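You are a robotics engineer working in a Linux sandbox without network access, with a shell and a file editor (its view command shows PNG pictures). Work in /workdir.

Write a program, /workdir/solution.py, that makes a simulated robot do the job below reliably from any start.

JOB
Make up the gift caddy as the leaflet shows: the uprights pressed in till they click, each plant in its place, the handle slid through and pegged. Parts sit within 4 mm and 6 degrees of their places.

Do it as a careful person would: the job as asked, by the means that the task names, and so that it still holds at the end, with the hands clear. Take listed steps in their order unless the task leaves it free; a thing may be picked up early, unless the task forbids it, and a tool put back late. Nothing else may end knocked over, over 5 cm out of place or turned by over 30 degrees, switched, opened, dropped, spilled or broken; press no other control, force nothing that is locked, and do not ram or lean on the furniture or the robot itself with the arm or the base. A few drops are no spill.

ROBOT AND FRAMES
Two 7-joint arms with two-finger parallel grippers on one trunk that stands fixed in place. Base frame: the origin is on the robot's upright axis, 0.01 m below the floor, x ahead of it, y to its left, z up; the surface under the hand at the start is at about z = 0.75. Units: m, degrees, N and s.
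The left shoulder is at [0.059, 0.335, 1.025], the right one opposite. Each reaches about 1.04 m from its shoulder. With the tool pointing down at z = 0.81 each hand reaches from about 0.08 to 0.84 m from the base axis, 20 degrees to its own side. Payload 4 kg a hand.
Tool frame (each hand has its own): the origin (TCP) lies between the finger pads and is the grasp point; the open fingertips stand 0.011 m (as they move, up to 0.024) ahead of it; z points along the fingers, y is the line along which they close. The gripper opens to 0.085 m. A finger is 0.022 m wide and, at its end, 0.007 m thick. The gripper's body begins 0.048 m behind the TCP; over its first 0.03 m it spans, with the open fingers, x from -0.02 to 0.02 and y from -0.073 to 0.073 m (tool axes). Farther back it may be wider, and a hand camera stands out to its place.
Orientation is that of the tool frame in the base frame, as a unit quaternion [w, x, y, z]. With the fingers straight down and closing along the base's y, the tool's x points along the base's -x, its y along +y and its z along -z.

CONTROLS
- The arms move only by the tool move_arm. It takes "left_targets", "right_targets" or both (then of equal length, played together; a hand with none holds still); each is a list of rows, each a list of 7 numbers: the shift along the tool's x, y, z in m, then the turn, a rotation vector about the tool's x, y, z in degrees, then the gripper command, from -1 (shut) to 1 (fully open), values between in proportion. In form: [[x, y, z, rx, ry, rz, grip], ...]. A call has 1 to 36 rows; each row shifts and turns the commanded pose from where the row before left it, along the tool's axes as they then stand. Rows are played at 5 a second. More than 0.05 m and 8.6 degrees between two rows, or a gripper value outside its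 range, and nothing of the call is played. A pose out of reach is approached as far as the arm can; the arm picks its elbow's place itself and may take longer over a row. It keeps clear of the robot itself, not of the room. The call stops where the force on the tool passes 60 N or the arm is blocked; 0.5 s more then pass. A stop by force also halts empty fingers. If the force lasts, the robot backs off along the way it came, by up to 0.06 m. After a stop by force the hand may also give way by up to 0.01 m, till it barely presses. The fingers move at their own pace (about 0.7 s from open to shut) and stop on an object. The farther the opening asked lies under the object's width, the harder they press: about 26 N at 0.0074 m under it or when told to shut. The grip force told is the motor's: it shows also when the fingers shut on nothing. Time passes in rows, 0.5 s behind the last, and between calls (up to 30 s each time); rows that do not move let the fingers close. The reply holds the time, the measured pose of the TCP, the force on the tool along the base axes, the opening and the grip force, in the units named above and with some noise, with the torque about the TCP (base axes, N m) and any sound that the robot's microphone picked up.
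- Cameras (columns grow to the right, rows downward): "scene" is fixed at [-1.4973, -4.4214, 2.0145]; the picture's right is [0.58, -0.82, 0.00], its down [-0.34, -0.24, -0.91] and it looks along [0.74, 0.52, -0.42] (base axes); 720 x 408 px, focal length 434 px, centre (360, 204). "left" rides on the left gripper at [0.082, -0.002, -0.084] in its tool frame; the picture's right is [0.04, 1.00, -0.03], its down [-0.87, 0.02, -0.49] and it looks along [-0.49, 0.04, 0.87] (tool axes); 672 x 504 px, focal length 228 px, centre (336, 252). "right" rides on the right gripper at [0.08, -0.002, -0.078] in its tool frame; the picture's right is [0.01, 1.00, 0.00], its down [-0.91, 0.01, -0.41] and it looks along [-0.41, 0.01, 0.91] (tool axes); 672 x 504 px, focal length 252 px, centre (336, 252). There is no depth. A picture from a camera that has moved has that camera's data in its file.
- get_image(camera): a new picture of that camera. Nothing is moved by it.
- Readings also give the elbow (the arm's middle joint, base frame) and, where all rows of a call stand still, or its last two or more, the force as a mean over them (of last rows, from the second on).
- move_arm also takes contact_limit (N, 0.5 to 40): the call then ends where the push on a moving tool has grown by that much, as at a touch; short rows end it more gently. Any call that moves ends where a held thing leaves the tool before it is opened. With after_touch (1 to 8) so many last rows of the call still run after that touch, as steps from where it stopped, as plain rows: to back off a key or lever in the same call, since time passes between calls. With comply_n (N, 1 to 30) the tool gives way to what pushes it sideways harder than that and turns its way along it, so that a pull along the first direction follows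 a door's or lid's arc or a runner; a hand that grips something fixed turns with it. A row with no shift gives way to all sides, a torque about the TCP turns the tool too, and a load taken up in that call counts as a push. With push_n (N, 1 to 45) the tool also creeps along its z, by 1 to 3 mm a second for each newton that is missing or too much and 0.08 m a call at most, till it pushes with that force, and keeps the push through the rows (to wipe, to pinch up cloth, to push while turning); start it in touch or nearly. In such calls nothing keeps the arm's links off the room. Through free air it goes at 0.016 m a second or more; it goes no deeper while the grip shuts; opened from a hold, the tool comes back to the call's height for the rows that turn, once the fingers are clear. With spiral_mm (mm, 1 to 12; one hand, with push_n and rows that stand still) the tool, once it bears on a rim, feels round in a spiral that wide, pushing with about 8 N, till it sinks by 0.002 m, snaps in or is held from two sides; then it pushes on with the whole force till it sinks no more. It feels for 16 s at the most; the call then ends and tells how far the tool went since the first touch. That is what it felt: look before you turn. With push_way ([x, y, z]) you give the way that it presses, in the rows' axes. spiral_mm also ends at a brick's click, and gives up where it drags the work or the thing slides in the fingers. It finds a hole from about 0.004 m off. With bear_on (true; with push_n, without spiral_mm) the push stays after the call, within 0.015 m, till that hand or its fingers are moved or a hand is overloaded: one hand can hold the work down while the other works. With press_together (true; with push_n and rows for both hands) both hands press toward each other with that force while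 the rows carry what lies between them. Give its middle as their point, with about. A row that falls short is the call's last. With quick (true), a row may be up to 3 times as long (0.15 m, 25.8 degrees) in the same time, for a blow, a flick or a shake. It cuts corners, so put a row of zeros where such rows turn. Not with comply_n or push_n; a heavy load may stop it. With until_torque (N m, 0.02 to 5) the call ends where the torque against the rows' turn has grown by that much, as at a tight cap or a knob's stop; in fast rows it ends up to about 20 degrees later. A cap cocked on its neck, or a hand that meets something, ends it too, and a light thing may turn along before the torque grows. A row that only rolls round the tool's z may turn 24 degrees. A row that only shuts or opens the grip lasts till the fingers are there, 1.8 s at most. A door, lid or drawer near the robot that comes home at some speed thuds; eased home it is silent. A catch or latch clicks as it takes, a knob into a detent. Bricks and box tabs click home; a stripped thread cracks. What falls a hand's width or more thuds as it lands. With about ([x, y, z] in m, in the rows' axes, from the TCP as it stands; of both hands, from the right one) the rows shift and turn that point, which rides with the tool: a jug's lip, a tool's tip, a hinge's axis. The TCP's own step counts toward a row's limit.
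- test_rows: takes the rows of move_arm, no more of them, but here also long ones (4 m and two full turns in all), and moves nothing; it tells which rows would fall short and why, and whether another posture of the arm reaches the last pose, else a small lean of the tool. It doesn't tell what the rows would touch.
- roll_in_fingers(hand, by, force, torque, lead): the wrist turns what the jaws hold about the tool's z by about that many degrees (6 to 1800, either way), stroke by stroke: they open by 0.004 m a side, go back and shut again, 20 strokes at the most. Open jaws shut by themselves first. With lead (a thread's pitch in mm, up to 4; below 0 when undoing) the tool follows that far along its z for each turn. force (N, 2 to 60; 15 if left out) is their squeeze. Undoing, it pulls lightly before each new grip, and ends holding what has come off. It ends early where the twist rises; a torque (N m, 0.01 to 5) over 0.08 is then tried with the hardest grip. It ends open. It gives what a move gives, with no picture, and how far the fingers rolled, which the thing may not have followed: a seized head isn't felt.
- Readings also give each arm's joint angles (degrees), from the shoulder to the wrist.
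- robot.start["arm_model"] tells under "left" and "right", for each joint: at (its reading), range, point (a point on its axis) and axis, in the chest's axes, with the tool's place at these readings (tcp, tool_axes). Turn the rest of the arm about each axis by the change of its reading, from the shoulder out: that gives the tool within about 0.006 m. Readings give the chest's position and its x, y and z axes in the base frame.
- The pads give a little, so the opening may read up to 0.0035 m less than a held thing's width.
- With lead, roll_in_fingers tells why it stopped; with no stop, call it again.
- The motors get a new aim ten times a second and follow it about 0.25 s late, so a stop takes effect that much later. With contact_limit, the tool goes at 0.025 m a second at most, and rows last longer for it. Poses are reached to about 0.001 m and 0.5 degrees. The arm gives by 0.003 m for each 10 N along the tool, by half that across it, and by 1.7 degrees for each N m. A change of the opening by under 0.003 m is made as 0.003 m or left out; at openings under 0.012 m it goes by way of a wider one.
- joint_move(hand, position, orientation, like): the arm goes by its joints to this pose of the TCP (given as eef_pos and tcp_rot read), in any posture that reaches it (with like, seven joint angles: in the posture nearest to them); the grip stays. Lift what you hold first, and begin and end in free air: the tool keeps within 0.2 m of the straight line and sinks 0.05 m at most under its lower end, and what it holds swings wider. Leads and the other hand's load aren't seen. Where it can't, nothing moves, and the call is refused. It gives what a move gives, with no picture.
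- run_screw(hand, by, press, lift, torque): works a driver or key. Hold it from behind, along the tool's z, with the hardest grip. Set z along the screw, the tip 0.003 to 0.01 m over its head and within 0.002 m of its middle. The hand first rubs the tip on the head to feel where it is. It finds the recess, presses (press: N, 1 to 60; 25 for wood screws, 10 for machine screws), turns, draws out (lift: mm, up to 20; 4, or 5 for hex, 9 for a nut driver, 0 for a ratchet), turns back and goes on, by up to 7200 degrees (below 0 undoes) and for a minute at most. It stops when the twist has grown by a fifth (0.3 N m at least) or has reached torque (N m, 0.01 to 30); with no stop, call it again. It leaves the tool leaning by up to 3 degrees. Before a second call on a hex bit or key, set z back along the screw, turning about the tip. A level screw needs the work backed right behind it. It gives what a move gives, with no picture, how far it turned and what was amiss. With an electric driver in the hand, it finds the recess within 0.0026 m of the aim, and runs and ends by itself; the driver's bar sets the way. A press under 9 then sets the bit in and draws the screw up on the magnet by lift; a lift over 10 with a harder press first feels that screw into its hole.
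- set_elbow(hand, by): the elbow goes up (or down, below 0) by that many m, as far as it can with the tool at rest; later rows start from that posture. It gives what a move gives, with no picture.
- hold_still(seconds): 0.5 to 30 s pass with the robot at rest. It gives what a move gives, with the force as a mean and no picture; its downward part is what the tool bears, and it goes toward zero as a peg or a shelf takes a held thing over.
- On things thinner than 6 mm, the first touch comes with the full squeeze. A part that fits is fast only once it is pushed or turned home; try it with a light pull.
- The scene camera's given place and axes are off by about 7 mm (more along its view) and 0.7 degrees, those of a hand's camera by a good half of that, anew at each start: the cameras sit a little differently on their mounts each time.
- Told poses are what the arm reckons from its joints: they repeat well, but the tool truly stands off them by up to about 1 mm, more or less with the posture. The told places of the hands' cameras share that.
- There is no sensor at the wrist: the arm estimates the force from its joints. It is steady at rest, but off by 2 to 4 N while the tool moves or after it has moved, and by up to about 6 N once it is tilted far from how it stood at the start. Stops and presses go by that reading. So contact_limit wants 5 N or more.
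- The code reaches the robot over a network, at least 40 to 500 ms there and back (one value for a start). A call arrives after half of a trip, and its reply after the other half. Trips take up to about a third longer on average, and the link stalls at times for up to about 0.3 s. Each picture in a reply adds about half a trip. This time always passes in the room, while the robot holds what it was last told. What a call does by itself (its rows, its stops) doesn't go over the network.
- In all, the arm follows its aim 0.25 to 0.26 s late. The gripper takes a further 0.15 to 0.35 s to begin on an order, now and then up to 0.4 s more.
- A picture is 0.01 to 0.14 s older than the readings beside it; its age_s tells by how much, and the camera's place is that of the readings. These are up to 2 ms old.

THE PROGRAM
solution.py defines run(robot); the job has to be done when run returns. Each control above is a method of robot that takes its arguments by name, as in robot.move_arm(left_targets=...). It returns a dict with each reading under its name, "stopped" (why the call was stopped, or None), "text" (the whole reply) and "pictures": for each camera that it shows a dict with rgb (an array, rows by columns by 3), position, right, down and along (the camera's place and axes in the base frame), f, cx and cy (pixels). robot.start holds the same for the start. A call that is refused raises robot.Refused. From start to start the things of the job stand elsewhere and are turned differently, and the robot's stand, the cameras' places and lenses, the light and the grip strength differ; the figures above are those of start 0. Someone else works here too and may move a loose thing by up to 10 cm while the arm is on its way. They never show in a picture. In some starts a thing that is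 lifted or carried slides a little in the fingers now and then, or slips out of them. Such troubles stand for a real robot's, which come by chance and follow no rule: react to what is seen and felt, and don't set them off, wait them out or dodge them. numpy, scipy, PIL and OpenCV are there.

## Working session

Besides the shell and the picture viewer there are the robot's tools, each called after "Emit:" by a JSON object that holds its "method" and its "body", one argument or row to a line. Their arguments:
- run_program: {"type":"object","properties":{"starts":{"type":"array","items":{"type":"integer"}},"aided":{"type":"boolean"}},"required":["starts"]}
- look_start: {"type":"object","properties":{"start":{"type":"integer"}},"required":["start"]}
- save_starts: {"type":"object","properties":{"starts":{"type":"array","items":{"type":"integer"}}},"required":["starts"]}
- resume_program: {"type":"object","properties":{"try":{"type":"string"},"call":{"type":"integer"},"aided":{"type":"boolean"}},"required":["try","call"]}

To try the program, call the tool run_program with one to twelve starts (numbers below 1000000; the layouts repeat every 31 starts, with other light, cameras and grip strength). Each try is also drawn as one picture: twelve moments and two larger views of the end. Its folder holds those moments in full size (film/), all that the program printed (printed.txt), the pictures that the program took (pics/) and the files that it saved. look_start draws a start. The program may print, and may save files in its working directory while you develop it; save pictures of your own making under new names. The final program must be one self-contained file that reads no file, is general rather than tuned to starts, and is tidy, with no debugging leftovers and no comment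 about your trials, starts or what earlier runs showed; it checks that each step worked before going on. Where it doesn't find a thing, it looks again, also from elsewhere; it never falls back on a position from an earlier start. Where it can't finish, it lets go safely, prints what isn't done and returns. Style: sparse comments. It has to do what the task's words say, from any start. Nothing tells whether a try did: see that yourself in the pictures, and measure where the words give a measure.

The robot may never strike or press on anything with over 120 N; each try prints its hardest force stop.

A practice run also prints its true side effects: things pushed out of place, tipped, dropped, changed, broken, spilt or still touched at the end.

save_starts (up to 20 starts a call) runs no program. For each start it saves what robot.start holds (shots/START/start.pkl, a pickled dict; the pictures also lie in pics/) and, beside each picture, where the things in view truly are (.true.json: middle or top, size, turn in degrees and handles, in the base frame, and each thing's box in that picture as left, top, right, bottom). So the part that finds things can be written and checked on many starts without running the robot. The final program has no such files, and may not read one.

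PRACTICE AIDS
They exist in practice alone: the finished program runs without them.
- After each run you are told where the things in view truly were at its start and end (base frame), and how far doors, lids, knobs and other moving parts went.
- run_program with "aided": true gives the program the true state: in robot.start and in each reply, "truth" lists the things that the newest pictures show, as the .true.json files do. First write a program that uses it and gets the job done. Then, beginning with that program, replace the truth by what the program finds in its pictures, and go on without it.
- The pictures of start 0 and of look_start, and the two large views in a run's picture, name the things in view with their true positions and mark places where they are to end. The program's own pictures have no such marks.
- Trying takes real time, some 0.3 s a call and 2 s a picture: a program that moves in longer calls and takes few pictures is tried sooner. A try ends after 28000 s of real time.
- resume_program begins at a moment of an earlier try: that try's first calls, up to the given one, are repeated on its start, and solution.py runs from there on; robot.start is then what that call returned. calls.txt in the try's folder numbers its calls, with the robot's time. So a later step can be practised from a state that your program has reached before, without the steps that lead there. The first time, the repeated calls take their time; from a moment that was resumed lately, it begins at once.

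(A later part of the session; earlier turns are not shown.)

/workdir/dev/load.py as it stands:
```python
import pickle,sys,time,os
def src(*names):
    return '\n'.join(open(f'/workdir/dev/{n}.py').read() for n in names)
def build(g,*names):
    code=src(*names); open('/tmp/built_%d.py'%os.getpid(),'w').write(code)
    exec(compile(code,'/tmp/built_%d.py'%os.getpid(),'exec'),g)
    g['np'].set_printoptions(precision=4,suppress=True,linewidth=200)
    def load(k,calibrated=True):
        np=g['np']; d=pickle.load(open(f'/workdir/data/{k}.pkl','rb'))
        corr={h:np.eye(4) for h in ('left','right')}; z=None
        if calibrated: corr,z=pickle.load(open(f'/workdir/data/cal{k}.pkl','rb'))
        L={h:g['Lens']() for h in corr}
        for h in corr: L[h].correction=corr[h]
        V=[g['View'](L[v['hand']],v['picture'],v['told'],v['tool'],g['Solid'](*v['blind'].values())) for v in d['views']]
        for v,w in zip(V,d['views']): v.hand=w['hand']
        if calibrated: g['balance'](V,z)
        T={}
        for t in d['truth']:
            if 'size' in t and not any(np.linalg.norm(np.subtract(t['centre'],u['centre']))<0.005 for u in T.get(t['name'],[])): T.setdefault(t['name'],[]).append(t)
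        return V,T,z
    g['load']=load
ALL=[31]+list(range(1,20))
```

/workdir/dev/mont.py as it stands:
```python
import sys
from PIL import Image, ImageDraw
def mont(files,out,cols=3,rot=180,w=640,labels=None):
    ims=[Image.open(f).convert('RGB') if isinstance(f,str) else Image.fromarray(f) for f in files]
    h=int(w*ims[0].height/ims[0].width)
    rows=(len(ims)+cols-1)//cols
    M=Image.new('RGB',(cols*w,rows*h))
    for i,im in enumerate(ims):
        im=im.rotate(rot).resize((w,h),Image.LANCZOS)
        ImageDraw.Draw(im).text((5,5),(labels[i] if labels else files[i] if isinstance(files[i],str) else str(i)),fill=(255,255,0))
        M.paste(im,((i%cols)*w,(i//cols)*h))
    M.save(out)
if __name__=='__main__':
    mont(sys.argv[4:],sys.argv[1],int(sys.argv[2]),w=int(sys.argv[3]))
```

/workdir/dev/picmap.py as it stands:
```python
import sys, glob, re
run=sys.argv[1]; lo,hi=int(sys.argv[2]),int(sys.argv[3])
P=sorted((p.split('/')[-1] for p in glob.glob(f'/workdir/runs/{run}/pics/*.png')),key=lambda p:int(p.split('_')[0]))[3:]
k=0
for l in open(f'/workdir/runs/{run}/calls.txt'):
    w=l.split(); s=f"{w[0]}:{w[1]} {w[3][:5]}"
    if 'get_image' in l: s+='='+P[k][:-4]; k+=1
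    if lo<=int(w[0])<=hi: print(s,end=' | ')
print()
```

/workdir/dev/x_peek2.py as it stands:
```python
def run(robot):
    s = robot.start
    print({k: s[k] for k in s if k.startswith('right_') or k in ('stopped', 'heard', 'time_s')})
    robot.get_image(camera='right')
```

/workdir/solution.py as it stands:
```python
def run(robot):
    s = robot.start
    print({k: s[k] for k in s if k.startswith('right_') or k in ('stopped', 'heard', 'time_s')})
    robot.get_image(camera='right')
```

```bash
cd /workdir; cat dev/p4_scene.py
```

```text
# ---------------------------------------------------------------- the scene

class Seat:
    """A place in the caddy, in its frame. `part` is what is in it, `done` that this is home."""

    def __init__(self, step, shape, *at):
        self.step, self.shape, self.at = step, shape, np.array(at)
        self.part, self.done = None, False


def leaflet_steps():
    bar = SLOT_FLOOR + WINDOW_Z
    return ([Seat(2, UPRIGHT, x, 0, SLOT_FLOOR) for x in (-SLOT_X, SLOT_X)]
            + [Seat(3, plant, k * POT_X, POT_Y, POT_FLOOR) for k, plant in zip((-1, 0, 1), (WHITE, RED, PURPLE))]
            + [Seat(4, plant, k * POT_X, -POT_Y, POT_FLOOR) for k, plant in zip((-1, 0, 1), (PURPLE, RED, WHITE))]
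            + [Seat(5, BAR, 0, 0, bar)]
            + [Seat(6, PEG, x, 0, bar + 0.01 - PIN) for x in (-BAR_HOLE, BAR_HOLE)])


def solid_of(things, *but):
    return union(t.solid for t in things if t not in but)


def share(views, thing, stuff, cover, core=None):
    """How much of the thing's core looks like that stuff, and how many sightings that rests on."""
    points, yes, seen = carry(thing.pose, (thing.shape.core if core is None else core) * thing.scale), 0.0, 1e-6
    for view in views:
        pixels = view.project(points)
        open_ = sample(view.clear, pixels) * ~cover.hides(view.eye, points, 0.004)
        yes, seen = yes + (open_ * sample(view.masks[stuff], pixels)).sum(), seen + open_.sum()
    return yes / seen, seen / len(points)


def plant_kind(views, plant, cover):
    def tone(z):
        points = carry(plant.pose, np.c_[np.r_[circle(0.004, count=6), circle(0.01, count=12)], np.full(18, z)] * plant.scale)
        seen = [(tones(sample(v.smooth, v.project(points))) - v.lens.cast)[
            (sample(v.clear, v.project(points)) > 0.9) & ~cover.hides(v.eye, points)] for v in views]
        return np.median(np.concatenate(seen + [np.zeros((1, 3))]), 0)

    leaves, crown = tone(0.075), tone(0.105)
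    if crown[0] < 0.17:
        return WHITE
    return RED if crown[0] - crown[1] > 0.45 or crown[0] - leaves[0] > 0.5 else PURPLE


class Scene:
    """What is known about the bench."""

    def __init__(self):
        self.table, self.scale = 0.745, 1.0
        self.caddy = self.leaflet = None
        self.loose, self.clutter, self.seats = [], NOTHING, leaflet_steps()
        self.bar_seat = next(seat for seat in self.seats if seat.shape is BAR)
        self.bare = np.zeros((0, 3))

    def place(self, seat):
        """Where a seat's part belongs; the pegs' places go with the handle."""
        if seat.shape is PEG and self.bar_seat.part:
            return self.bar_seat.part.like(self.caddy.pose) @ frame((seat.at - self.bar_seat.at) * self.scale)
        return self.caddy.pose @ frame(seat.at * self.scale)

    @property
    def fitted(self):
        return [seat.part for seat in self.seats if seat.part]

    @property
    def things(self):
        return [self.caddy, *self.loose, *self.fitted]

    @property
    def due(self):
        step = min((seat.step for seat in self.seats if not seat.done), default=0)
        return [seat for seat in self.seats if seat.step == step and not seat.done]

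    def cover(self, *but):
        return union(t.shape.cover.at(t.pose, t.scale) for t in self.things if t not in but)

    def obstacles(self, *but):
        if self.caddy is None:
            return box((0.3, -1, 0), (1.2, 1, self.table + 0.22)) + box((0.86, -0.6, 0), (1.2, 0.3, self.table + 0.32))
        room = box((0.2, -2, 0), (2, 2, self.table)) + box((WALL + 0.06, -2, 0), (2, 2, 2))
        return room + self.clutter + self.leaflet.solid + solid_of(self.things, *but)

    def over_bench(self, points):
        return Delaunay(self.bare[:, :2]).find_simplex(points[..., :2]) >= 0

    def filling(self, seats):
        return union(seat.shape.solid.at(self.place(seat), self.scale) for seat in seats)

    def move(self, thing, pose):
        """Notes a thing's new pose; the caddy takes its parts along, and the handle its pegs."""
        for part in self.fitted if thing is self.caddy else ():
            part.pose = pose @ inv(thing.pose) @ part.pose
        thing.pose = pose
        for seat in self.seats if thing.shape is BAR else ():
            if seat.shape is PEG and seat.part:
                seat.part.pose = shifted(seat.part.pose, (self.place(seat) - seat.part.pose)[:3, 3] * (1, 1, 0))

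    def settle_in(self, seat):
        """Notes that a seat's part is down at its place."""
        seat.part.pose = shifted(seat.part.pose, (self.place(seat) - seat.part.pose)[2, 3] * Z)

    def read(self, views, held=()):
        """Finds everything in views that cover the bench."""
        first = self.caddy is None
        if first:
            balance(views, self.table)
            for lens in dict.fromkeys(v.lens for v in views):
                find_mount([v for v in views if v.lens is lens])
        self.loose = list(held)
        self.find_caddy(views)
        self.find_leaflet(views)
        for seat in self.seats:
            if seat.part and not self.check(views, seat):
                seat.part, seat.done = None, False
        self.find_wood(views)
        if first:
            self.table = settle(views, self.things, self.table, (3, 2))
            self.scale = self.caddy.scale
        self.find_plants(views)
        self.find_potted(views)
        self.find_pegs(views)
        grid = ground(*WIDE, 0.01, self.table)
        bench = cv2.medianBlur(hull(views, "bench", grid, solid_of(self.things)), 3)
        self.bare = grid[cv2.erode(bench, np.ones((9, 9)), borderValue=0) > 0.5]
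        if not held:
            self.find_strays(views)
            self.find_clutter(views)

    def check(self, views, seat):
        """Sees whether a seat's part is home; returns False if it isn't there at all."""
        part, cover = seat.part, self.cover(seat.part)
        if part.shape in PLANTS:
            there, seen = share(views, part, "plant", cover)
            note("check", part.shape.name, there, seen)
            return (there > 0.4 or seen < 0.5) and (len(views) < 9 or self.stands(views, part, 0.65))
        if not in_sight(views, part, cover):
            return True
        seen = copy(part)
        play = {UPRIGHT: (1, 1, 4, 0.3, 0.3, 0.3), BAR: (3, 1, 1, 0.5, 0.5, 0.5), PEG: (1, 1, 10, 1, 1, 0)}[part.shape]
        quality = fit(views, seen, play, (10, 6, 3, 2), cover, frame(part.middle, self.caddy.pose[:3, :3]))
        if part.shape is BAR:
            quality = min(quality, fit_bar(views, seen, cover, views[0].focus) + 0.15)
        note("check", seen, quality, part.pose)
        if quality < 0.45:
            return False
        self.move(part, seen.pose)
        off = carry(inv(self.place(seat)), part.pose[:3, 3])
        note("off", off * 1000)
        seat.done = {UPRIGHT: seat.done and off[2] < 0.007, BAR: abs(off[0]) < (0.0028 if seat.done else 0.002),
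                     PEG: off[2] < 0.0038}[part.shape]
        if part.shape is UPRIGHT and seat.done:
            self.settle_in(seat)
        return True

    def stands(self, views, plant, least):
        """Whether a seated plant's crown shows over its pot, and not rather to one side."""
        levels = (0.094, 0.1, 0.106) if plant.shape is RED else (0.07, 0.082, 0.094)
        crown = np.array([(x, y, z) for x, y in circle(0.008, count=6) for z in levels]) * plant.scale
        crowns = np.array([carry(plant.pose @ T, crown) for T in [frame()] + [frame(0.02 * Z, R @ turn(Y, 40)) for R in spins(16)]])
        free = solid_of(self.things, plant).distance(crowns) > 0.005
        straight, *leaning = (hull(views, "plant", crowns, self.cover(plant)) * free).mean(1)
        note(0.4 < straight < 0.92, "askew", plant.shape.name, straight, max(leaning))
        return straight > max(least, max(leaning) - 0.12)

    def wanted(self, *shapes):
        return sum(seat.shape in shapes and not seat.part for seat in self.seats) - sum(t.shape in shapes for t in self.loose)

    def find_caddy(self, views):
        def guesses(scale, count):
            found = search(views, "green", CADDY.solid.at(frame(), scale), [0.037], self.table, range(0, 180, 4), count, 0.015, step=0.004)
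            return [(score, Thing(CADDY, pose, scale)) for score, pose in found]

        def trial(pose):
            caddy = Thing(CADDY, Thing(CADDY, pose).like(known.pose), known.scale)
            return fit(views, caddy, reaches=(10, 5, 2), cover=parts.at(caddy.pose)), caddy.pose

        known, table = self.caddy, self.table
        if known is None:
            _, known = max((guesses(scale, 1)[0] for scale in np.linspace(0.9, 1.14, 7)), key=lambda pair: pair[0])
            fit(views, known, (20, 20, 10, 0.03, 0.03, 10), (14, 8), stretch=0.05)
            table = settle(views, [known], known.pose[2, 3], (8, 4, 2))
            known.pose = known.like(frame(R=turn(Z, -90)))
        parts = solid_of(self.fitted).at(inv(known.pose))
        quality, pose = trial(known.pose)
        if quality < 0.6 and self.caddy:
            nearby = [known.pose @ frame((x, y, 0)) for x in leans(0, 0.025, 0.05, 0.075) for y in leans(0, 0.025)]
            elsewhere = [caddy.pose for _, caddy in guesses(self.scale, 12)]
            quality, pose = trial(max(map(trial, nearby + elsewhere), key=lambda pair: pair[0])[1])
        note(True, "found", "caddy", np.array([quality * 10]))
        if quality < (0.5 if self.caddy else 0.65):
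            raise Trouble("the caddy isn't in sight")
        self.caddy, self.table, self.scale = known, table, known.scale
        self.move(known, pose)

    def find_leaflet(self, views):
        _, pose = search(views, "paper", box((0.005, -0.21, 0), (0.03, 0.21, 0.1)), [0.015], self.table, range(-45, 46, 3),
                         area=((0.6, -0.65), (1.05, 0.4)), step=0.004)[0]
        tries = [self.leaflet] * bool(self.leaflet) + [Thing(LEAFLET, pose @ frame((-back, 0, 0.004))) for back in (0, 0.03, 0.06, 0.09)]
        self.leaflet = max(tries, key=lambda t: fit(views, t, (20, 20, 1, 0.03, 1, 10), (20, 12, 6, 3, 2), self.cover(), t.pose, 0.06))

    def keep(self, found, shapes, least, apart):
        """Takes the best of the (quality, thing) pairs that lie apart."""
        kept = []
        note(bool(found), "found", shapes[0].stuff, np.array(sorted(q for q, _ in found)[::-1][:8]) * 10)
        for quality, thing in sorted(found, key=lambda pair: -pair[0]):
            if quality > least and self.wanted(*shapes) > 0 and all(dist(thing.middle, k.middle) > apart for k in kept):
                kept.append(thing)
                self.loose.append(thing)
        return kept

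    def find_wood(self, views):
        s, cover, found = self.scale, self.cover(), []
        for score, pose in search(views, "wood", drum(0.022, 0, 0.2), [0.135 * s, 0.176 * s], self.table, count=6, apart=0.04):
            if score > 0.15 and self.wanted(UPRIGHT) and solid_of(self.fitted).distance(pose[:3, 3] + 0.14 * Z) > 0.015:
                for yaw in range(0, 180, 20):
                    upright = Thing(UPRIGHT, frame(pose[:3, 3] + IN_HOLDER * s * Z, turn(Z, yaw)), s)
                    found.append((fit(views, upright, (20, 20, 0.2, 1, 1, 15), (10, 6, 3, 2), cover), upright))
        for upright in self.keep(found, [UPRIGHT], 0.55, 0.03):
            self.adopt(upright)
        cover, found = self.cover(), []
        for _, pose in search(views, "wood", BAR.solid.at(frame(0.01 * s * Z), s), [0.016], self.table, range(0, 180, 2),
                              2 * self.wanted(BAR), 0.05, cover=cover):
            for rest in BAR.rests:
                bar = Thing(BAR, pose @ frame(rest[:3, 3] * s, rest[:3, :3]), s)
                found.append((fit(views, bar, cover=cover), bar))
        self.keep(found, [BAR], 0.65, 0)

    def find_potted(self, views):
        """Finds plants that are in the caddy's holes without having been seen to go there."""
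        for seat in self.seats:
            if seat.shape in PLANTS and not seat.part and self.wanted(*PLANTS) > 0:
                plant = Thing(seat.shape, self.place(seat), self.scale)
                plant.shape = plant_kind(views, plant, self.cover())
                if self.stands(views, plant, 0.89):
                    self.loose.append(plant)
                    self.adopt(plant)

    def find_plants(self, views):
        cover, plants = self.cover() + self.leaflet.solid, []
        for score, pose in search(views, "plant", RED.solid.at(frame(), self.scale), [0.02, 0.05, 0.085], self.table,
                                  count=8, apart=0.045, cover=cover):
            crown = hull(views, "plant", carry(pose, np.c_[circle(0.008, count=6), np.full(6, 0.085)]), cover).mean()
            if self.caddy.solid.distance(pose[:3, 3]) > 0.01 and crown > 0.5 and score > 0.42:
                plants.append(Thing(PURPLE, pose, self.scale))
        found = [(fit(views, plant, (5, 5, 0.1, 0.03, 0.03, 0), (4, 3, 2), cover + solid_of(plants, plant)), plant) for plant in plants]
        for plant in self.keep(found, PLANTS, 0.4, 0.045):
            plant.shape = plant_kind(views, plant, self.cover(plant))

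    def find_pegs(self, views):
        cover, found = self.cover() + self.leaflet.solid, []
        for score, pose in search(views, "red", PEG.solid.at(frame(), self.scale), [0.035 * self.scale], self.table, count=6,
                                  apart=0.02, area=(BENCH[0], (0.95, 0.42)), cover=cover, step=0.002):
            peg = Thing(PEG, pose, self.scale)
            if score > 0.25 and (solid_of(self.things) + self.leaflet.solid).distance(peg.point(0, 0, 0.035)) > 0.004:
                found.append((score * fit(views, peg, (5, 5, 0.1, 0.03, 0.03, 0), (4, 3, 2), cover), peg))
        for seat in self.seats if self.bar_seat.part else ():
            if seat.shape is PEG and not seat.part:
                peg = Thing(PEG, self.place(seat), self.scale)
                if hull(views, "red", carry(peg.pose, PEG.core * self.scale), cover).mean() > 0.5:
                    found.append((fit(views, peg, (2, 2, 3, 1, 1, 0), (4, 3, 2), cover), peg))
        for peg in self.keep(found, [PEG], 0.35, 0.016):
            self.adopt(peg)

    def find_strays(self, views):
        """Finds what is still missing, however it lies."""
        rng = np.random.default_rng(0)
        for shapes in (PLANTS, [UPRIGHT], [BAR], [PEG]):
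            for _ in range(self.wanted(*shapes)):
                shape = max(shapes, key=self.wanted)
                known, cover = solid_of(self.things) + self.leaflet.solid, self.cover() + self.leaflet.solid
                grid = np.stack([ground(*WIDE, 0.008, self.table + z) for z in np.arange(0.006, 0.22, 0.008)])
                filled = hull(views, shape.stuff, grid, cover)
                taken = (filled > 0.6) & (grid[..., 1] < self.bare[:, 1].max() + 0.1)
                taken[taken] = known.distance(grid[taken]) > 0.003
                labels, _ = ndimage.label(taken)
                sizes = np.bincount(labels[taken], filled[taken] ** 4, 1)
                floor, found = box((-2, -2, 0), (2, 2, self.table - 0.004)), []
                guesses = sorted((guess for label in np.argsort(-sizes)[:6] if sizes[label] >= np.prod(shape.size) / 0.008 ** 3 / 12
                                  for guess in tumble(views, shape, self.scale, grid[labels == label], floor + cover, cover, rng)),
                                 key=lambda guess: -guess[0])
                flips = (np.eye(3), turn(X, 180), turn(X, 90) if shape is BAR else turn(Y, 180))[:3 - shape.round]
                for k, (score, pose) in enumerate(guesses + guesses[:4] * 10):
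                    if k >= len(guesses) and any(quality > 0.66 for quality, _ in found):
                        break
                    for flip in flips:
                        middle, jolt = shape.middle * self.scale, rng.normal(size=6) * (*shape.size * 100, 12, 12, 12) * (k >= len(guesses))
                        thing = Thing(shape, pose @ frame(middle, flip) @ nudge(jolt) @ frame(-middle), self.scale)
                        quality = fit(views, thing, (8, 8, 8, 8, 8, 8), (12, 8, 5, 3, 2), cover, frame(thing.middle))
                        if (floor + known).distance(thing.solid.balls(0.004)[0]).min() < 0.01:
                            found.append((quality * min(1, 2 * score), thing))
                for thing in self.keep(found, shapes, 0.45, np.inf):
                    if shape.round:
                        down = -thing.pose[2, :3]
                        thing.pose = thing.pose @ frame(R=turn(Z, heading(down)))
                    if shape in PLANTS and self.wanted(*shapes):
                        thing.shape = plant_kind(views, thing, cover)
                    lowest = carry(thing.pose, shape.outline[:, :3] * self.scale)[:, 2].min() - self.table
                    thing.pose = shifted(thing.pose, -lowest * (lowest < 0.004) * Z)
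                    note("stray", thing, 1, thing.pose)
                    self.adopt(thing)

    def adopt(self, thing):
        """Notes a part that is in a seat already, or partly in."""
        for seat in self.seats:
            if seat.shape is thing.shape and not seat.part:
                place = self.place(seat)
                off = inv(place) @ thing.like(place)
                if thing.shape is BAR:
                    ends = carry(off, np.outer((-1, 1), X) * BAR_END * self.scale)
                    windows = [[np.interp(x * self.scale, ends[:, 0], ends[:, k], 1, 1) for k in (1, 2)] for x in (-SLOT_X, SLOT_X)]
                    inside = min(map(dist, windows)) < 0.005
                else:
                    inside = dist(off[:2, 3]) < 0.004 and off[2, 3] < (0.002 if thing.shape in PLANTS else 0.02) and off[2, 2] > 0.98
                if inside:
                    self.loose.remove(thing)
                    seat.part, seat.done = thing, thing.shape in PLANTS
                    return

    def find_clutter(self, views):
        """Boxes round what else is on the bench; the broad one is the uprights' flat holder."""
        grid, uprights = ground(*WIDE, 0.005, self.table + 0.013), [t for t in self.loose if t.shape is UPRIGHT and t.pose[2, 2] > 0.9]
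        taken = (hull(views, "other", grid, solid_of(self.things)) > 0.7) | (solid_of(uprights).distance(grid) < 0.006)
        behind, beside, _ = np.moveaxis(carry(inv(self.leaflet.pose), grid), -1, 0)
        taken &= (solid_of(self.things, *uprights).distance(grid) > 0.008) & self.over_bench(grid)
        taken &= (behind < -0.01) | (np.abs(beside) > 0.27)
        count, labels = cv2.connectedComponents(opened(taken.astype(np.uint8), 5))
        self.clutter, known = NOTHING, solid_of(self.things, *uprights).balls(0.004)[0]
        for label in range(1, count):
            spots = grid[labels == label][:, :2]
            variance, axes = np.linalg.eigh(np.cov(spots.T))
            half = np.sqrt(3 * variance) + (0, 0.003)
            if half[1] > 0.022:
                pose = frame((*spots.mean(0), self.table), turn(Z, heading(axes[:, 0])))
                bounds, near = np.array([-half, half]), carry(inv(pose), known)
                for point in near[(np.abs(near) < (*half, 0.015)).all(1), :2]:  # no box takes in a known thing
                    side, axis = divmod(np.abs(bounds - point).argmin(), 2)
                    bound = bounds[side, axis]
                    bounds[side, axis] = np.sign(bound) * np.clip(abs(point[axis]), half[axis] - 0.008, abs(bound))
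                self.clutter += box((*bounds[0], 0), (*bounds[1], 0.029 if half[0] > 0.035 else 0.05)).at(pose)
```

```bash
cd /workdir; cp dev/bak/final2/solution.py solution.py; for r in 203 214; do ls runs/053_start$r/pics/*.png | sed 's/.*\///;s/.png//;s/_right/r/;s/_left/l/' | sort -n | tail -135 | head -60 | tr '\n' ' '; echo; echo; done; cd runs/053_start214/pics;  python /workdir/dev/mont.py /tmp/m.png 3 470 $(ls *.png | sort -n | tail -13 | sed -n '1,5p;12p')
```

```text
184r 190r 196l 199l 203l 206l 209l 212l 219r 222r 240r 251r 254r 258r 277r 280r 283r 287r 290r 293r 296r 302l 305l 308l 311l 314l 318l 325r 328r 345r 355r 362l 365l 379l 382l 385r 391r 403l 411l 414l 429l 439l 443l 446l 465r 468r 474r 477r 480r 483r 486r 491l 495l 498l 501l 504l 507l 514r 517r 522r 

315l 327r 332r 335r 353r 364r 367r 370r 386r 396r 400r 403r 419l 423l 430l 432l 440l 445l 448l 456r 463r 466r 477r 482r 485r 496r 499r 502r 505r 509r 512r 515r 520l 523l 526l 529l 533l 536l 541r 545r 554r 558l 562r 563l 576r 581r 584r 587r 591r 594r 597r 600r 605l 608l 611l 614l 618l 621l 628r 632r 
```

View /tmp/m.png

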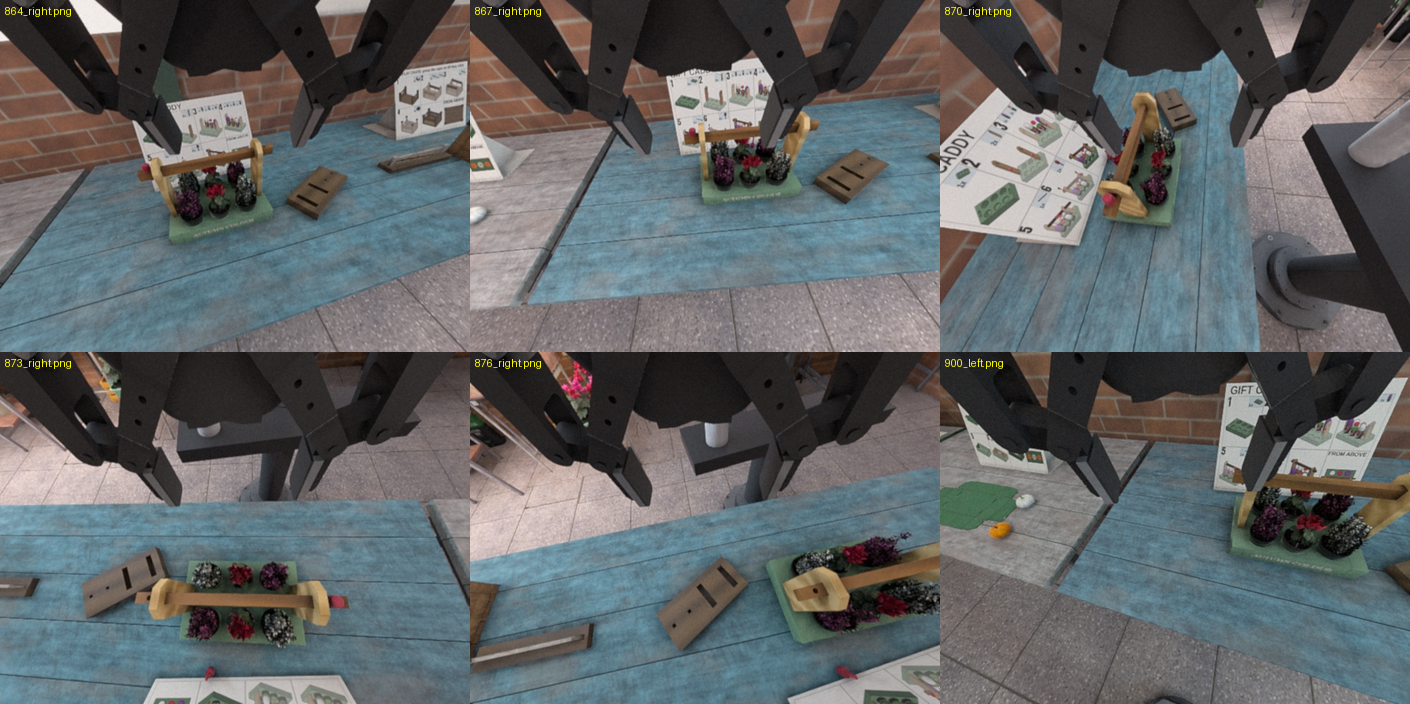

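```bash
cd /workdir; ls runs/053_start203/pics/*.png | sed 's/.*\///;s/.png//;s/_right/r/;s/_left/l/' | sort -n | tail -78 | tr '\n' ' '; python dev/picmap.py 053_start203 385 560; cd runs/053_start203/pics;  python /workdir/dev/mont.py /tmp/m.png 3 470 443_left.png 446_left.png 468_right.png 495_left.png 498_left.png 507_left.png
```

```text
514r 517r 522r 525r 528r 531r 535r 540l 543l 546l 549l 552l 555l 563r 566r 571r 574r 577r 580r 583r 589l 592l 595l 598l 601l 604l 611r 614r 617r 620r 623r 626r 629r 634l 638l 641l 644l 647l 650l 657r 660r 665r 668r 671r 674r 677r 682l 685l 688l 692l 695l 698l 704r 707r 710r 714r 717r 720r 723r 728l 732l 735l 738l 741l 744l 751r 754r 757r 760r 763r 766r 769r 774l 777l 780l 783l 786l 790l 385:754.2 move_ | 386:757.6 move_ | 387:759.4 move_ | 388:760.6 move_ | 389:762.5 move_ | 390:763.7 move_ | 391:763.8 get_i=439_left | 392:769.7 joint | 393:774.2 joint | 394:775.0 move_ | 395:775.1 get_i=443_left | 396:776.7 move_ | 397:777.5 move_ | 398:777.6 get_i=446_left | 399:778.6 move_ | 400:782.0 move_ | 401:783.5 move_ | 402:784.9 move_ | 403:785.9 move_ | 404:786.7 move_ | 405:787.7 move_ | 406:788.5 move_ | 407:790.0 move_ | 408:791.6 move_ | 409:793.6 joint | 410:795.0 move_ | 411:796.4 joint | 412:800.3 joint | 413:805.0 joint | 414:810.5 joint | 415:811.3 move_ | 416:811.4 get_i=465_right | 417:814.1 joint | 418:815.0 move_ | 419:815.0 get_i=468_right | 420:819.5 joint | 421:824.0 joint | 422:827.0 joint | 423:827.9 move_ | 424:828.0 get_i=474_right | 425:833.0 joint | 426:833.8 move_ | 427:834.0 get_i=477_right | 428:836.1 joint | 429:836.9 move_ | 430:837.0 get_i=480_right | 431:842.0 joint | 432:842.8 move_ | 433:842.9 get_i=483_right | 434:846.7 joint | 435:847.5 move_ | 436:847.6 get_i=486_right | 437:849.7 joint | 438:860.0 joint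 | 439:863.0 joint | 440:864.9 move_ | 441:865.0 get_i=491_left | 442:870.3 joint | 443:871.1 move_ | 444:871.2 get_i=495_left | 445:875.9 joint | 446:876.8 move_ | 447:876.9 get_i=498_left | 448:881.3 joint | 449:882.2 move_ | 450:882.3 get_i=501_left | 451:886.0 joint | 452:886.9 move_ | 453:887.0 get_i=504_left | 454:891.0 joint | 455:891.9 move_ | 456:892.0 get_i=507_left | 457:923.6 joint | 458:927.5 joint | 459:932.3 joint | 460:937.3 joint | 461:938.1 move_ | 462:938.2 get_i=514_right | 463:941.1 joint | 464:941.9 move_ | 465:942.0 get_i=517_right | 466:945.7 joint | 467:950.1 joint | 468:954.1 joint | 469:954.9 move_ | 470:955.0 get_i=522_right | 471:960.1 joint | 472:961.0 move_ | 473:961.1 get_i=525_right | 474:963.3 joint | 475:964.1 move_ | 476:964.2 get_i=528_right | 477:969.3 joint | 478:970.1 move_ | 479:970.3 get_i=531_right | 480:974.0 joint | 481:974.8 move_ | 482:975.0 get_i=535_right | 483:977.7 joint | 484:982.7 joint | 485:985.3 joint | 486:986.1 move_ | 487:986.3 get_i=540_left | 488:991.3 joint | 489:992.1 move_ | 490:992.3 get_i=543_left | 491:996.3 joint | 492:997.1 move_ | 493:997.2 get_i=546_left | 494:1002.9 joint | 495:1003.8 move_ | 496:1003.9 get_i=549_left | 497:1007.7 joint | 498:1008.5 move_ | 499:1008.6 get_i=552_left | 500:1011.8 joint | 501:1012.7 move_ | 502:1012.8 get_i=555_left | 503:1045.6 joint | 504:1048.5 joint | 505:1051.7 joint | 506:1054.4 joint | 507:1059.5 joint | 508:1060.3 move_ | 509:1060.4 get_i=563_right | 510:1063.8 joint | 511:1064.6 move_ | 512:1064.7 get_i=566_right | 513:1069.1 joint | 514:1073.6 joint | 515:1077.3 joint | 516:1078.1 move_ | 517:1078.2 get_i=571_right | 518:1083.1 joint | 519:1083.9 move_ | 520:1084.0 get_i=574_right | 521:1086.1 joint | 522:1086.9 move_ | 523:1087.0 get_i=577_right | 524:1091.8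 joint | 525:1092.6 move_ | 526:1092.7 get_i=580_right | 527:1096.4 joint | 528:1097.3 move_ | 529:1097.4 get_i=583_right | 530:1099.5 joint | 531:1103.5 joint | 532:1107.1 joint | 533:1107.9 move_ | 534:1108.0 get_i=589_left | 535:1113.0 joint | 536:1113.8 move_ | 537:1114.0 get_i=592_left | 538:1118.2 joint | 539:1119.1 move_ | 540:1119.2 get_i=595_left | 541:1124.9 joint | 542:1125.7 move_ | 543:1125.8 get_i=598_left | 544:1129.6 joint | 545:1130.4 move_ | 546:1130.5 get_i=601_left | 547:1134.5 joint | 548:1135.3 move_ | 549:1135.4 get_i=604_left | 550:1167.5 joint | 551:1170.8 joint | 552:1176.9 joint | 553:1183.0 joint | 554:1183.8 move_ | 555:1183.9 get_i=611_right | 556:1187.3 joint | 557:1188.2 move_ | 558:1188.3 get_i=614_right | 559:1191.0 joint | 560:1191.8 move_ | 
```

View /tmp/m.png

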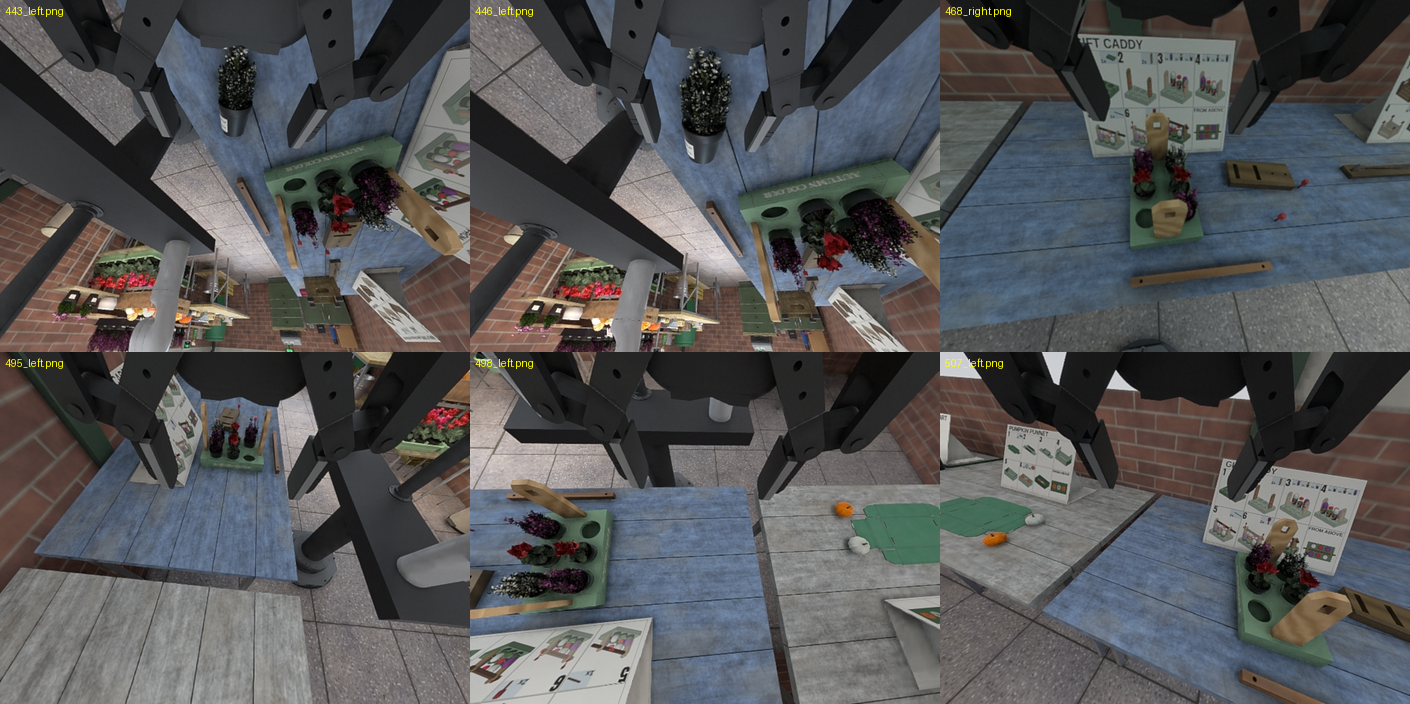

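```bash
cd /workdir; cp dev/x_peek2.py solution.py; cat dev/fake.py; cat dev/t_28.py | head -50; sed -n '/^class Grip/,/^class Thing/p' dev/p2b_parts.py dev/p2_vision.py | head -150
```

```text
class FakeRobot:
    class Refused(Exception): pass
    def __init__(s,k=1):
        s.start=pickle.load(open('/workdir/shots/1/start.pkl','rb')); s.chains={h:Chain(SIDE[h],np.array([.059,.333*SIDE[h],1.025])) for h in HANDS}; s.hops=0
    def state(s,h,q):
        T,e,_=s.chains[h].forward(q); x,y,z,w=Rotation.from_matrix(T[:3,:3]).as_quat()
        return {'stopped':None,h+'_eef_pos':T[:3,3],h+'_tcp_rot':[w,x,y,z],h+'_joint angles':q,h+'_elbow':e}
    def joint_move(s,hand,position,orientation,like): s.hops+=1; return s.state(hand,like)
from t_sh import *
import glob,re,json
R=load_run('050_start28'); v=R[339]; S=v.scene; L=R[356].lens; mount=inv(R[356].tool)@R[356].told
P=sorted(glob.glob('/workdir/runs/049_start28/pics/*.png'),key=lambda p:int(re.findall(r'(\d+)_\w+\.png',p)[0]))[-36:]
def view(p):
    j=json.load(open(p[:-3]+'json')); j['rgb']=cv2.imread(p)[...,::-1].copy()
    U,_,V=np.linalg.svd(np.c_[j['right'],j['down'],j['along']]); told=frame(j['position'],U@V); tool=told@inv(mount)
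    return View(L,j,told,tool,hand_solid(0.085).at(tool))
S.loose=[]
for i in range(0,36,12):
    V=[view(p) for p in P[i:i+6]]
    for sc,pose in search(V,"green",CADDY.solid.at(frame(),S.scale),[0.037],S.table,range(0,180,4),step=0.004,count=2): print(round(sc,2),pose[:2,3],heading(pose[:3,0]))
    c=Thing(CADDY,frame((0.699,-0.213,S.table),turn(Z,-89)),S.scale)
    print('true fit',fit(V,c,reaches=(10,5,2),cover=solid_of(S.fitted).at(c.pose@inv(S.caddy.pose))))
class Grip:
    """The pads close along `across` on `spot`, and their tips reach `past` it. The tool leans about that line."""

    def __init__(self, spot, across, towards, lean, width, past, cost=0.0):
        self.spot, self.towards, self.width, self.past = np.array(spot), towards, width, past
        self.axes = turn(across, lean) @ np.c_[np.cross(across, towards), across, towards]
        self.cost = cost + abs(lean) / 60

    def pose(self, scale):
        """The tool in the thing's frame."""
        return frame(self.spot * scale + (self.past - fingertip(self.width * scale)) * self.axes[:, 2], self.axes)


def shallow(spot, across, towards, lean, width, depth, cost):
    """A grip on something flat: the fingertips' leading corners go `depth` past the spot."""
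    x = turn(across, lean) @ np.cross(across, towards)
    aside = 0.011 * (x * np.sign(x @ towards) if abs(lean) > 36 else abs(x @ towards) * np.array(towards))
    return Grip(np.add(spot, np.multiply(depth, towards)) - aside, across, towards, lean, width, 0.0, cost)


def bar_grips(*spots):
    return [shallow((x, 0, 0), s * across, towards, lean, width, depth, cost) for x in spots
            for across, towards, width, depth, cost in ((Y, -Z, 0.016, 0.007, 0.0), (Z, Y, 0.02, 0.0055, 1.0))
            for s in (1, -1) for lean in leans(0, 12, 24, 36)]


def leans(*sizes):
    return sorted({s * size for size in sizes for s in (1, -1)})


def spins(count):
    return [turn(Z, k * 360 / count) for k in range(count)]


CADDY_TOP, POT_FLOOR, SLOT_X, SLOT_FLOOR = 0.040, 0.006, 0.1133, 0.0055
POT_X, POT_Y = 0.068, 0.044
UPRIGHT_TOP, WINDOW_Z, IN_HOLDER = 0.188, 0.160, 0.004
BAR_END, BAR_HOLE = 0.154, 0.133
PIN, PEG_TOP = 0.0267, 0.0432
WALLS = dict(ends=(False, False), step=0.0018)
RIM = dict(ends=(False, True), sides=False, creases=True)

CADDY = Shape(
    "caddy", "green", box((-0.128, -0.082, 0), (0.128, 0.082, CADDY_TOP)),
    [prism(oblong(0.128, 0.082), 0, CADDY_TOP, ends=(False, True), creases=True, step=0.007)]
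    + [prism(circle(0.02635, (x, y))[::-1], 0, CADDY_TOP, step=0.01, **RIM) for x in (-POT_X, 0, POT_X) for y in (-POT_Y, POT_Y)]
    + [prism(oblong(0.0063, 0.0285, (x, 0))[::-1], 0, CADDY_TOP, **RIM) for x in (-SLOT_X, SLOT_X)],
    core=list(itertools.product((-0.12, -0.1, -0.034, 0.034, 0.1, 0.12), (-0.074, 0.074), (0.037,))), turns=spins(2))
UPRIGHT = Shape(
    "upright", "wood", box((-0.006, -0.028, 0), (0.006, 0.028, 0.171)) + box((-0.006, -0.019, 0.171), (0.006, 0.019, UPRIGHT_TOP)),
    [prism([(-0.028, 0), (0.028, 0), (0.028, 0.171), (0.014, UPRIGHT_TOP), (-0.014, UPRIGHT_TOP), (-0.028, 0.171)],
           -0.006, 0.006, 0, step=0.004),
     prism(oblong(0.0085, 0.0105, (0, WINDOW_Z))[::-1], -0.006, 0.006, 0, sides=False, step=0.003)],
    union([box((-0.006, -0.028, 0), (0.006, 0.028, 0.1495)), box((-0.006, -0.014, 0.1705), (0.006, 0.014, UPRIGHT_TOP))]
          + [box((-0.006, s * 0.0085, 0.1495), (0.006, s * 0.028, 0.171)) for s in (1, -1)]),
    list(itertools.product((0,), (-0.018, 0.018), np.arange(0.05, 0.18, 0.02))), spins(2),
    [Grip((0, 0, 0.168), X, -Z, lean, 0.012, 0.024) for lean in leans(0, 12, 24, 36, 50)]
    + [Grip((0, 0, 0.156), Y, -Z, lean, 0.056, 0.016, 0.4) for lean in leans(0, 12, 24, 36)]
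    + [shallow((0, 0, 0.15), s * Y, X, s * lean, 0.056, 0.004, 0.5) for s in (1, -1) for lean in (25, 41, 53, 65)]
    + [shallow((0, 0, z), s * Y, X, lean, 0.056, 0.004, 1.5) for z in (0.06, 0.094, 0.13) for s in (1, -1) for lean in leans(0, 25)],
    [frame(), frame((0.094, 0, 0.006), turn(Y, -90))])
BAR = Shape(
    "handle", "wood", box((-BAR_END, -0.008, -0.01), (BAR_END, 0.008, 0.01)),
    [prism(oblong(0.008, 0.01), -BAR_END, BAR_END, 0, step=0.004)]
    + [prism(circle(0.00355, (x, 0), 12)[::-s], -s * 0.01, s * 0.01, **RIM) for x in (-BAR_HOLE, BAR_HOLE) for s in (1, -1)],
    None, np.outer(np.linspace(-0.145, 0.145, 16), X), spins(2) + [turn(X, 180), turn(Y, 180)],
    bar_grips(-0.141), [frame(0.01 * Z), frame(0.008 * Z, turn(X, 90))])
PEG = Shape(
    "peg", "red", drum(0.008, PIN, PEG_TOP) + drum(0.0028, 0, PIN),
    [prism(circle(0.008), PIN + 0.001, PEG_TOP - 0.001, **WALLS), prism(circle(0.0028), 0.0015, PIN, **WALLS),
     prism(circle(0.0076), PIN + 0.0004, PEG_TOP - 0.0004, sides=False),
     prism(circle(0.0023, count=16), 0.0004, PIN, ends=(True, False), sides=False)],
    drum(0.0072, PIN + 0.0005, PEG_TOP - 0.0005) + drum(0.002, 0.001, PIN), np.c_[circle(0.003, count=4), np.full(4, 0.035)], spins(24),
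    [shallow((x, 0, 0.035), Y, -Z, lean, 0.016, 0.0045, abs(x) * 50) for x in (-0.003, 0, 0.003) for lean in leans(0, 12, 23, 37, 45, 58)]
    + [shallow((0, 0, 0.036), s * Y, X, s * lean, 0.016, 0.005, 0.5 if lean > 40 else 2.0)
       for s in (1, -1) for lean in (-25, 0, 25, 45, 58, 70)],
    [frame(), frame((0.02, 0, 0.008), turn(Y, -90))])
POT = loft(np.c_[circle(0.02025), np.zeros(24)], np.c_[circle(0.027), np.full(24, 0.052)], ends=(True, False), step=0.004)
POT_RINGS = np.array([(x, y, z) for z, r, n in ((0.002, 0.014, 8), (0.052, 0.021, 16), (0.1, 0.004, 4)) for x, y in circle(r, count=n)])
WHITE, PURPLE, RED = PLANTS = [
    Shape(name, "plant", drum(0.023, 0, 0.03) + drum(0.028, 0.03, top - 0.015) + drum(0.023, 0.1, top), [POT],
          drum(0.027, 0.055, top - 0.01),
          [(x, y, z) for z, r in ((0.048, 0.017), (0.06, 0.012), (0.08, 0.006)) for x, y in circle(r, count=6)], spins(24),
          [Grip((0, 0, top - 0.04), Y, -Z, lean, 0.053, 0.02) for lean in leans(0, 12, 24, 36, 50)]
          + [Grip((0, 0, z), Y, -Z, lean, 0.053, 0.014, 0.5) for z in (0.044, 0.075) for lean in leans(65, 80, 110)]
          + [Grip((0, 0, 0.044), Y, -Z, lean, 0.053, 0.009, 0.5) for lean in leans(135)],
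          [frame(), frame((0.06, 0, 0.0201), turn(Y, -83))])
    for name, top in (("white heather", 0.1335), ("purple heather", 0.139), ("red cyclamen", 0.1175))]
PADS = Shape("pads", "plant", NOTHING, [
    edge(np.multiply(p, (1, s, 1)), np.multiply(q, (1, s, 1)), np.multiply(m, (1, s, 1)), X, True, 0.0015)
    for s in (1, -1) for p, q, m in [((0.011, 0.0440, -0.025), (0.011, 0.0440, 0.004), Y),
                                     ((0.011, 0.04925, -0.025), (0.011, 0.04925, -0.004), -Y),
                                     ((0.011, 0.0452, -0.0268), (0.011, 0.0482, -0.0268), Z),
                                     ((-0.011, 0.0426, -0.02), (-0.011, 0.0426, 0.005), -Y),
                                     ((-0.006, 0.0426, 0.0104), (0.006, 0.0426, 0.0104), Z)]])
LEAN = turn(Y, 29.5)
SHEET = prism(oblong(0.21, 0.146, (0, 0.146)), 0, 0.002, 0, step=0.01)
SHEET[:, :12] = (SHEET[:, :12].reshape(-1, 3) @ LEAN.T).reshape(-1, 12)
LEAFLET = Shape("leaflet", "paper", box((0, -0.213, -0.004), (0.006, 0.213, 0.298)).at(frame(R=LEAN)), [SHEET], NOTHING)


class Thing:
```

Emit:
{"method": "resume_program", "body": {
  "try": "053_start203",
  "call": 409,
  "aided": true
}}

```text
start 203: the program ran to its end; ended at 794 s after 1 calls; force stops 0; side effects: none; picture: runs/056_start203/film.png
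truly, at the start (base frame, m): plant caddy middle [0.639, -0.117, 0.75], turned 3.0 degrees; mini heather middle [0.77, 0.221, 0.799], turned 45.0 degrees; mini cyclamen middle [0.472, 0.192, 0.788], turned 92.0 degrees; mini heather middle [0.537, 0.266, 0.796], turned -154.0 degrees; mini heather middle [0.553, 0.119, 0.796], turned -79.0 degrees; mini cyclamen middle [0.709, 0.07, 0.788], turned -52.0 degrees; mini heather middle [0.583, 0.025, 0.799], turned 138.0 degrees; handle peg middle [0.548, -0.415, 0.751], turned -66.0 degrees; handle peg middle [0.644, -0.54, 0.751], turned 154.0 degrees; handle bar middle [0.447, -0.195, 0.74], turned -90.0 degrees; handle upright middle [0.703, -0.349, 0.827], turned 82.0 degrees; handle upright middle [0.694, -0.412, 0.827], turned 82.0 degrees; parts holder middle [0.693, -0.422, 0.743], turned -98.0 degrees
truly, at the end (base frame, m): plant caddy middle [0.639, -0.117, 0.75], turned 3.0 degrees; mini heather middle [0.704, -0.071, 0.804], turned 33.0 degrees; mini cyclamen middle [0.64, -0.162, 0.794], turned 92.0 degrees; mini heather middle [0.707, -0.157, 0.802], turned 170.0 degrees; mini heather middle [0.499, 0.236, 0.759], turned -162.0 degrees; mini cyclamen middle [0.637, -0.074, 0.794], turned -65.0 degrees; mini heather middle [0.575, -0.163, 0.804], turned 142.0 degrees; handle peg middle [0.548, -0.415, 0.751], turned -66.0 degrees; handle peg middle [0.644, -0.54, 0.751], turned 154.0 degrees; handle bar middle [0.447, -0.195, 0.74], turned -90.0 degrees; handle upright middle [0.75, -0.112, 0.829], turned 3.0 degrees; handle upright middle [0.528, -0.123, 0.829], turned -177.0 degrees
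truly, parts that move: card punnet right inner wall turns from 90 (shut) to 0 (open) degrees: -0 at the start, -0 to -0 on the way, -0 at the end; card punnet right front ear turns from 90 (shut) to 0 (open) degrees: 0 at the start, 0 to 0 on the way, 0 at the end; card punnet right wall top turns from 90 (shut) to 0 (open) degrees: -0 at the start, -0 to -0 on the way, -0 at the end
{'stopped': 'stopped (left hand): the held thing left the tool; the commanded pose is now the measured one', 'time_s': 794.1, 'right_eef_pos': [0.2798, -0.7204, 1.1001], 'right_tcp_rot': [0.001, 0.002, 1.0, -0.001], 'right_contact_force': [0.4, 0.0, -0.6], 'right_wrist_torque': [0.11, 0.06, 0.0], 'right_grip_width': 0.0851, 'right_grip_force': 0.1, 'right_joint angles': [-88.5, 24.0, -44.7, 73.0, 16.7, 89.3, -134.1], 'right_elbow': [0.0569, -0.4971, 1.4112], 'heard': 'thud, thud'}
```

```bash
cd /workdir; cat > solution.py <<'E'
def run(robot):
    s = robot.start
    print([s['left' + k] for k in ('_joint angles', '_eef_pos', '_tcp_rot', '_grip_width')])
    for i in range(6):
        r = robot.get_image(camera='left')
        print(r.get('time_s'), [t['centre'] for t in r.get('truth', []) if 'heather' in t['name'] and t['centre'][1] > 0])
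E
cat dev/t_sh.py | head -40
```

```text
from load import *
from mont import mont
build(globals(),'p1_geom','p2_vision','p2b_parts','p3_arm','p4_scene','p5_plan','p6_job','draw','fake')
def survey(run,n):
    R=load_run(run); K=sorted(R); i=K.index(n); V=[R[k] for k in K[i-12:i+1]]; S=V[-1].scene; S.read(V); return V,S
if __name__=='__main__':
    V,S=survey('041_start78',584); J=Job(FakeRobot()); J.scene=S
    print([(t.shape.name,t.middle.round(3),t.pose[:3,2].round(2)) for t in S.loose])
    print(S.clutter.centre,S.clutter.half)
    mont([overlay(v,S.loose,S.clutter) for v in V[4:7]],'/tmp/m.png',2,w=660,rot=0)
    for th in S.loose:
        ob=S.obstacles(th)+STAND; E=Errand(S,th)
        print([(g.lean,round(E.picks(J.arms[1],g,ob)[2].max(initial=-9),1)) for g in th.shape.grips])
        print('clear',(S.clutter.distance(th.solid.balls(0.003)[0])).min())
```

Emit:
{"method": "resume_program", "body": {
  "try": "053_start203",
  "call": 409,
  "aided": true
}}

```text
start 203: the program ran to its end; ended at 796 s after 6 calls; force stops 0; side effects: caddy plant3 is still touched; picture: runs/057_start203/film.png
truly, at the start (base frame, m): plant caddy middle [0.639, -0.117, 0.75], turned 3.0 degrees; mini heather middle [0.77, 0.221, 0.799], turned 45.0 degrees; mini cyclamen middle [0.472, 0.192, 0.788], turned 92.0 degrees; mini heather middle [0.537, 0.266, 0.796], turned -154.0 degrees; mini heather middle [0.553, 0.119, 0.796], turned -79.0 degrees; mini cyclamen middle [0.709, 0.07, 0.788], turned -52.0 degrees; mini heather middle [0.583, 0.025, 0.799], turned 138.0 degrees; handle peg middle [0.548, -0.415, 0.751], turned -66.0 degrees; handle peg middle [0.644, -0.54, 0.751], turned 154.0 degrees; handle bar middle [0.447, -0.195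, 0.74], turned -90.0 degrees; handle upright middle [0.703, -0.349, 0.827], turned 82.0 degrees; handle upright middle [0.694, -0.412, 0.827], turned 82.0 degrees; parts holder middle [0.693, -0.422, 0.743], turned -98.0 degrees
truly, at the end (base frame, m): plant caddy middle [0.639, -0.117, 0.75], turned 3.0 degrees; mini heather middle [0.704, -0.071, 0.804], turned 33.0 degrees; mini cyclamen middle [0.64, -0.162, 0.794], turned 92.0 degrees; mini heather middle [0.707, -0.157, 0.802], turned 170.0 degrees; mini heather middle [0.519, 0.127, 0.977], turned -37.0 degrees; mini cyclamen middle [0.637, -0.074, 0.794], turned -65.0 degrees; mini heather middle [0.575, -0.163, 0.804], turned 142.0 degrees; handle peg middle [0.548, -0.415, 0.751], turned -66.0 degrees; handle peg middle [0.644, -0.54, 0.751], turned 154.0 degrees; handle bar middle [0.447, -0.195, 0.74], turned -90.0 degrees; handle upright middle [0.75, -0.112, 0.829], turned 3.0 degrees; handle upright middle [0.528, -0.123, 0.829], turned -177.0 degrees
[[-11.2, 57.1, -24.5, 55.4, -26.4, 102.8, 85.4], [0.5307, 0.1486, 0.9875], [-0.473, -0.608, 0.636, -0.052], 0.0513]
None [[0.519, 0.126, 0.977]]
None [[0.519, 0.127, 0.977]]
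None [[0.519, 0.127, 0.977]]
None [[0.519, 0.127, 0.977]]
None [[0.519, 0.127, 0.977]]
None [[0.519, 0.127, 0.977]]
```

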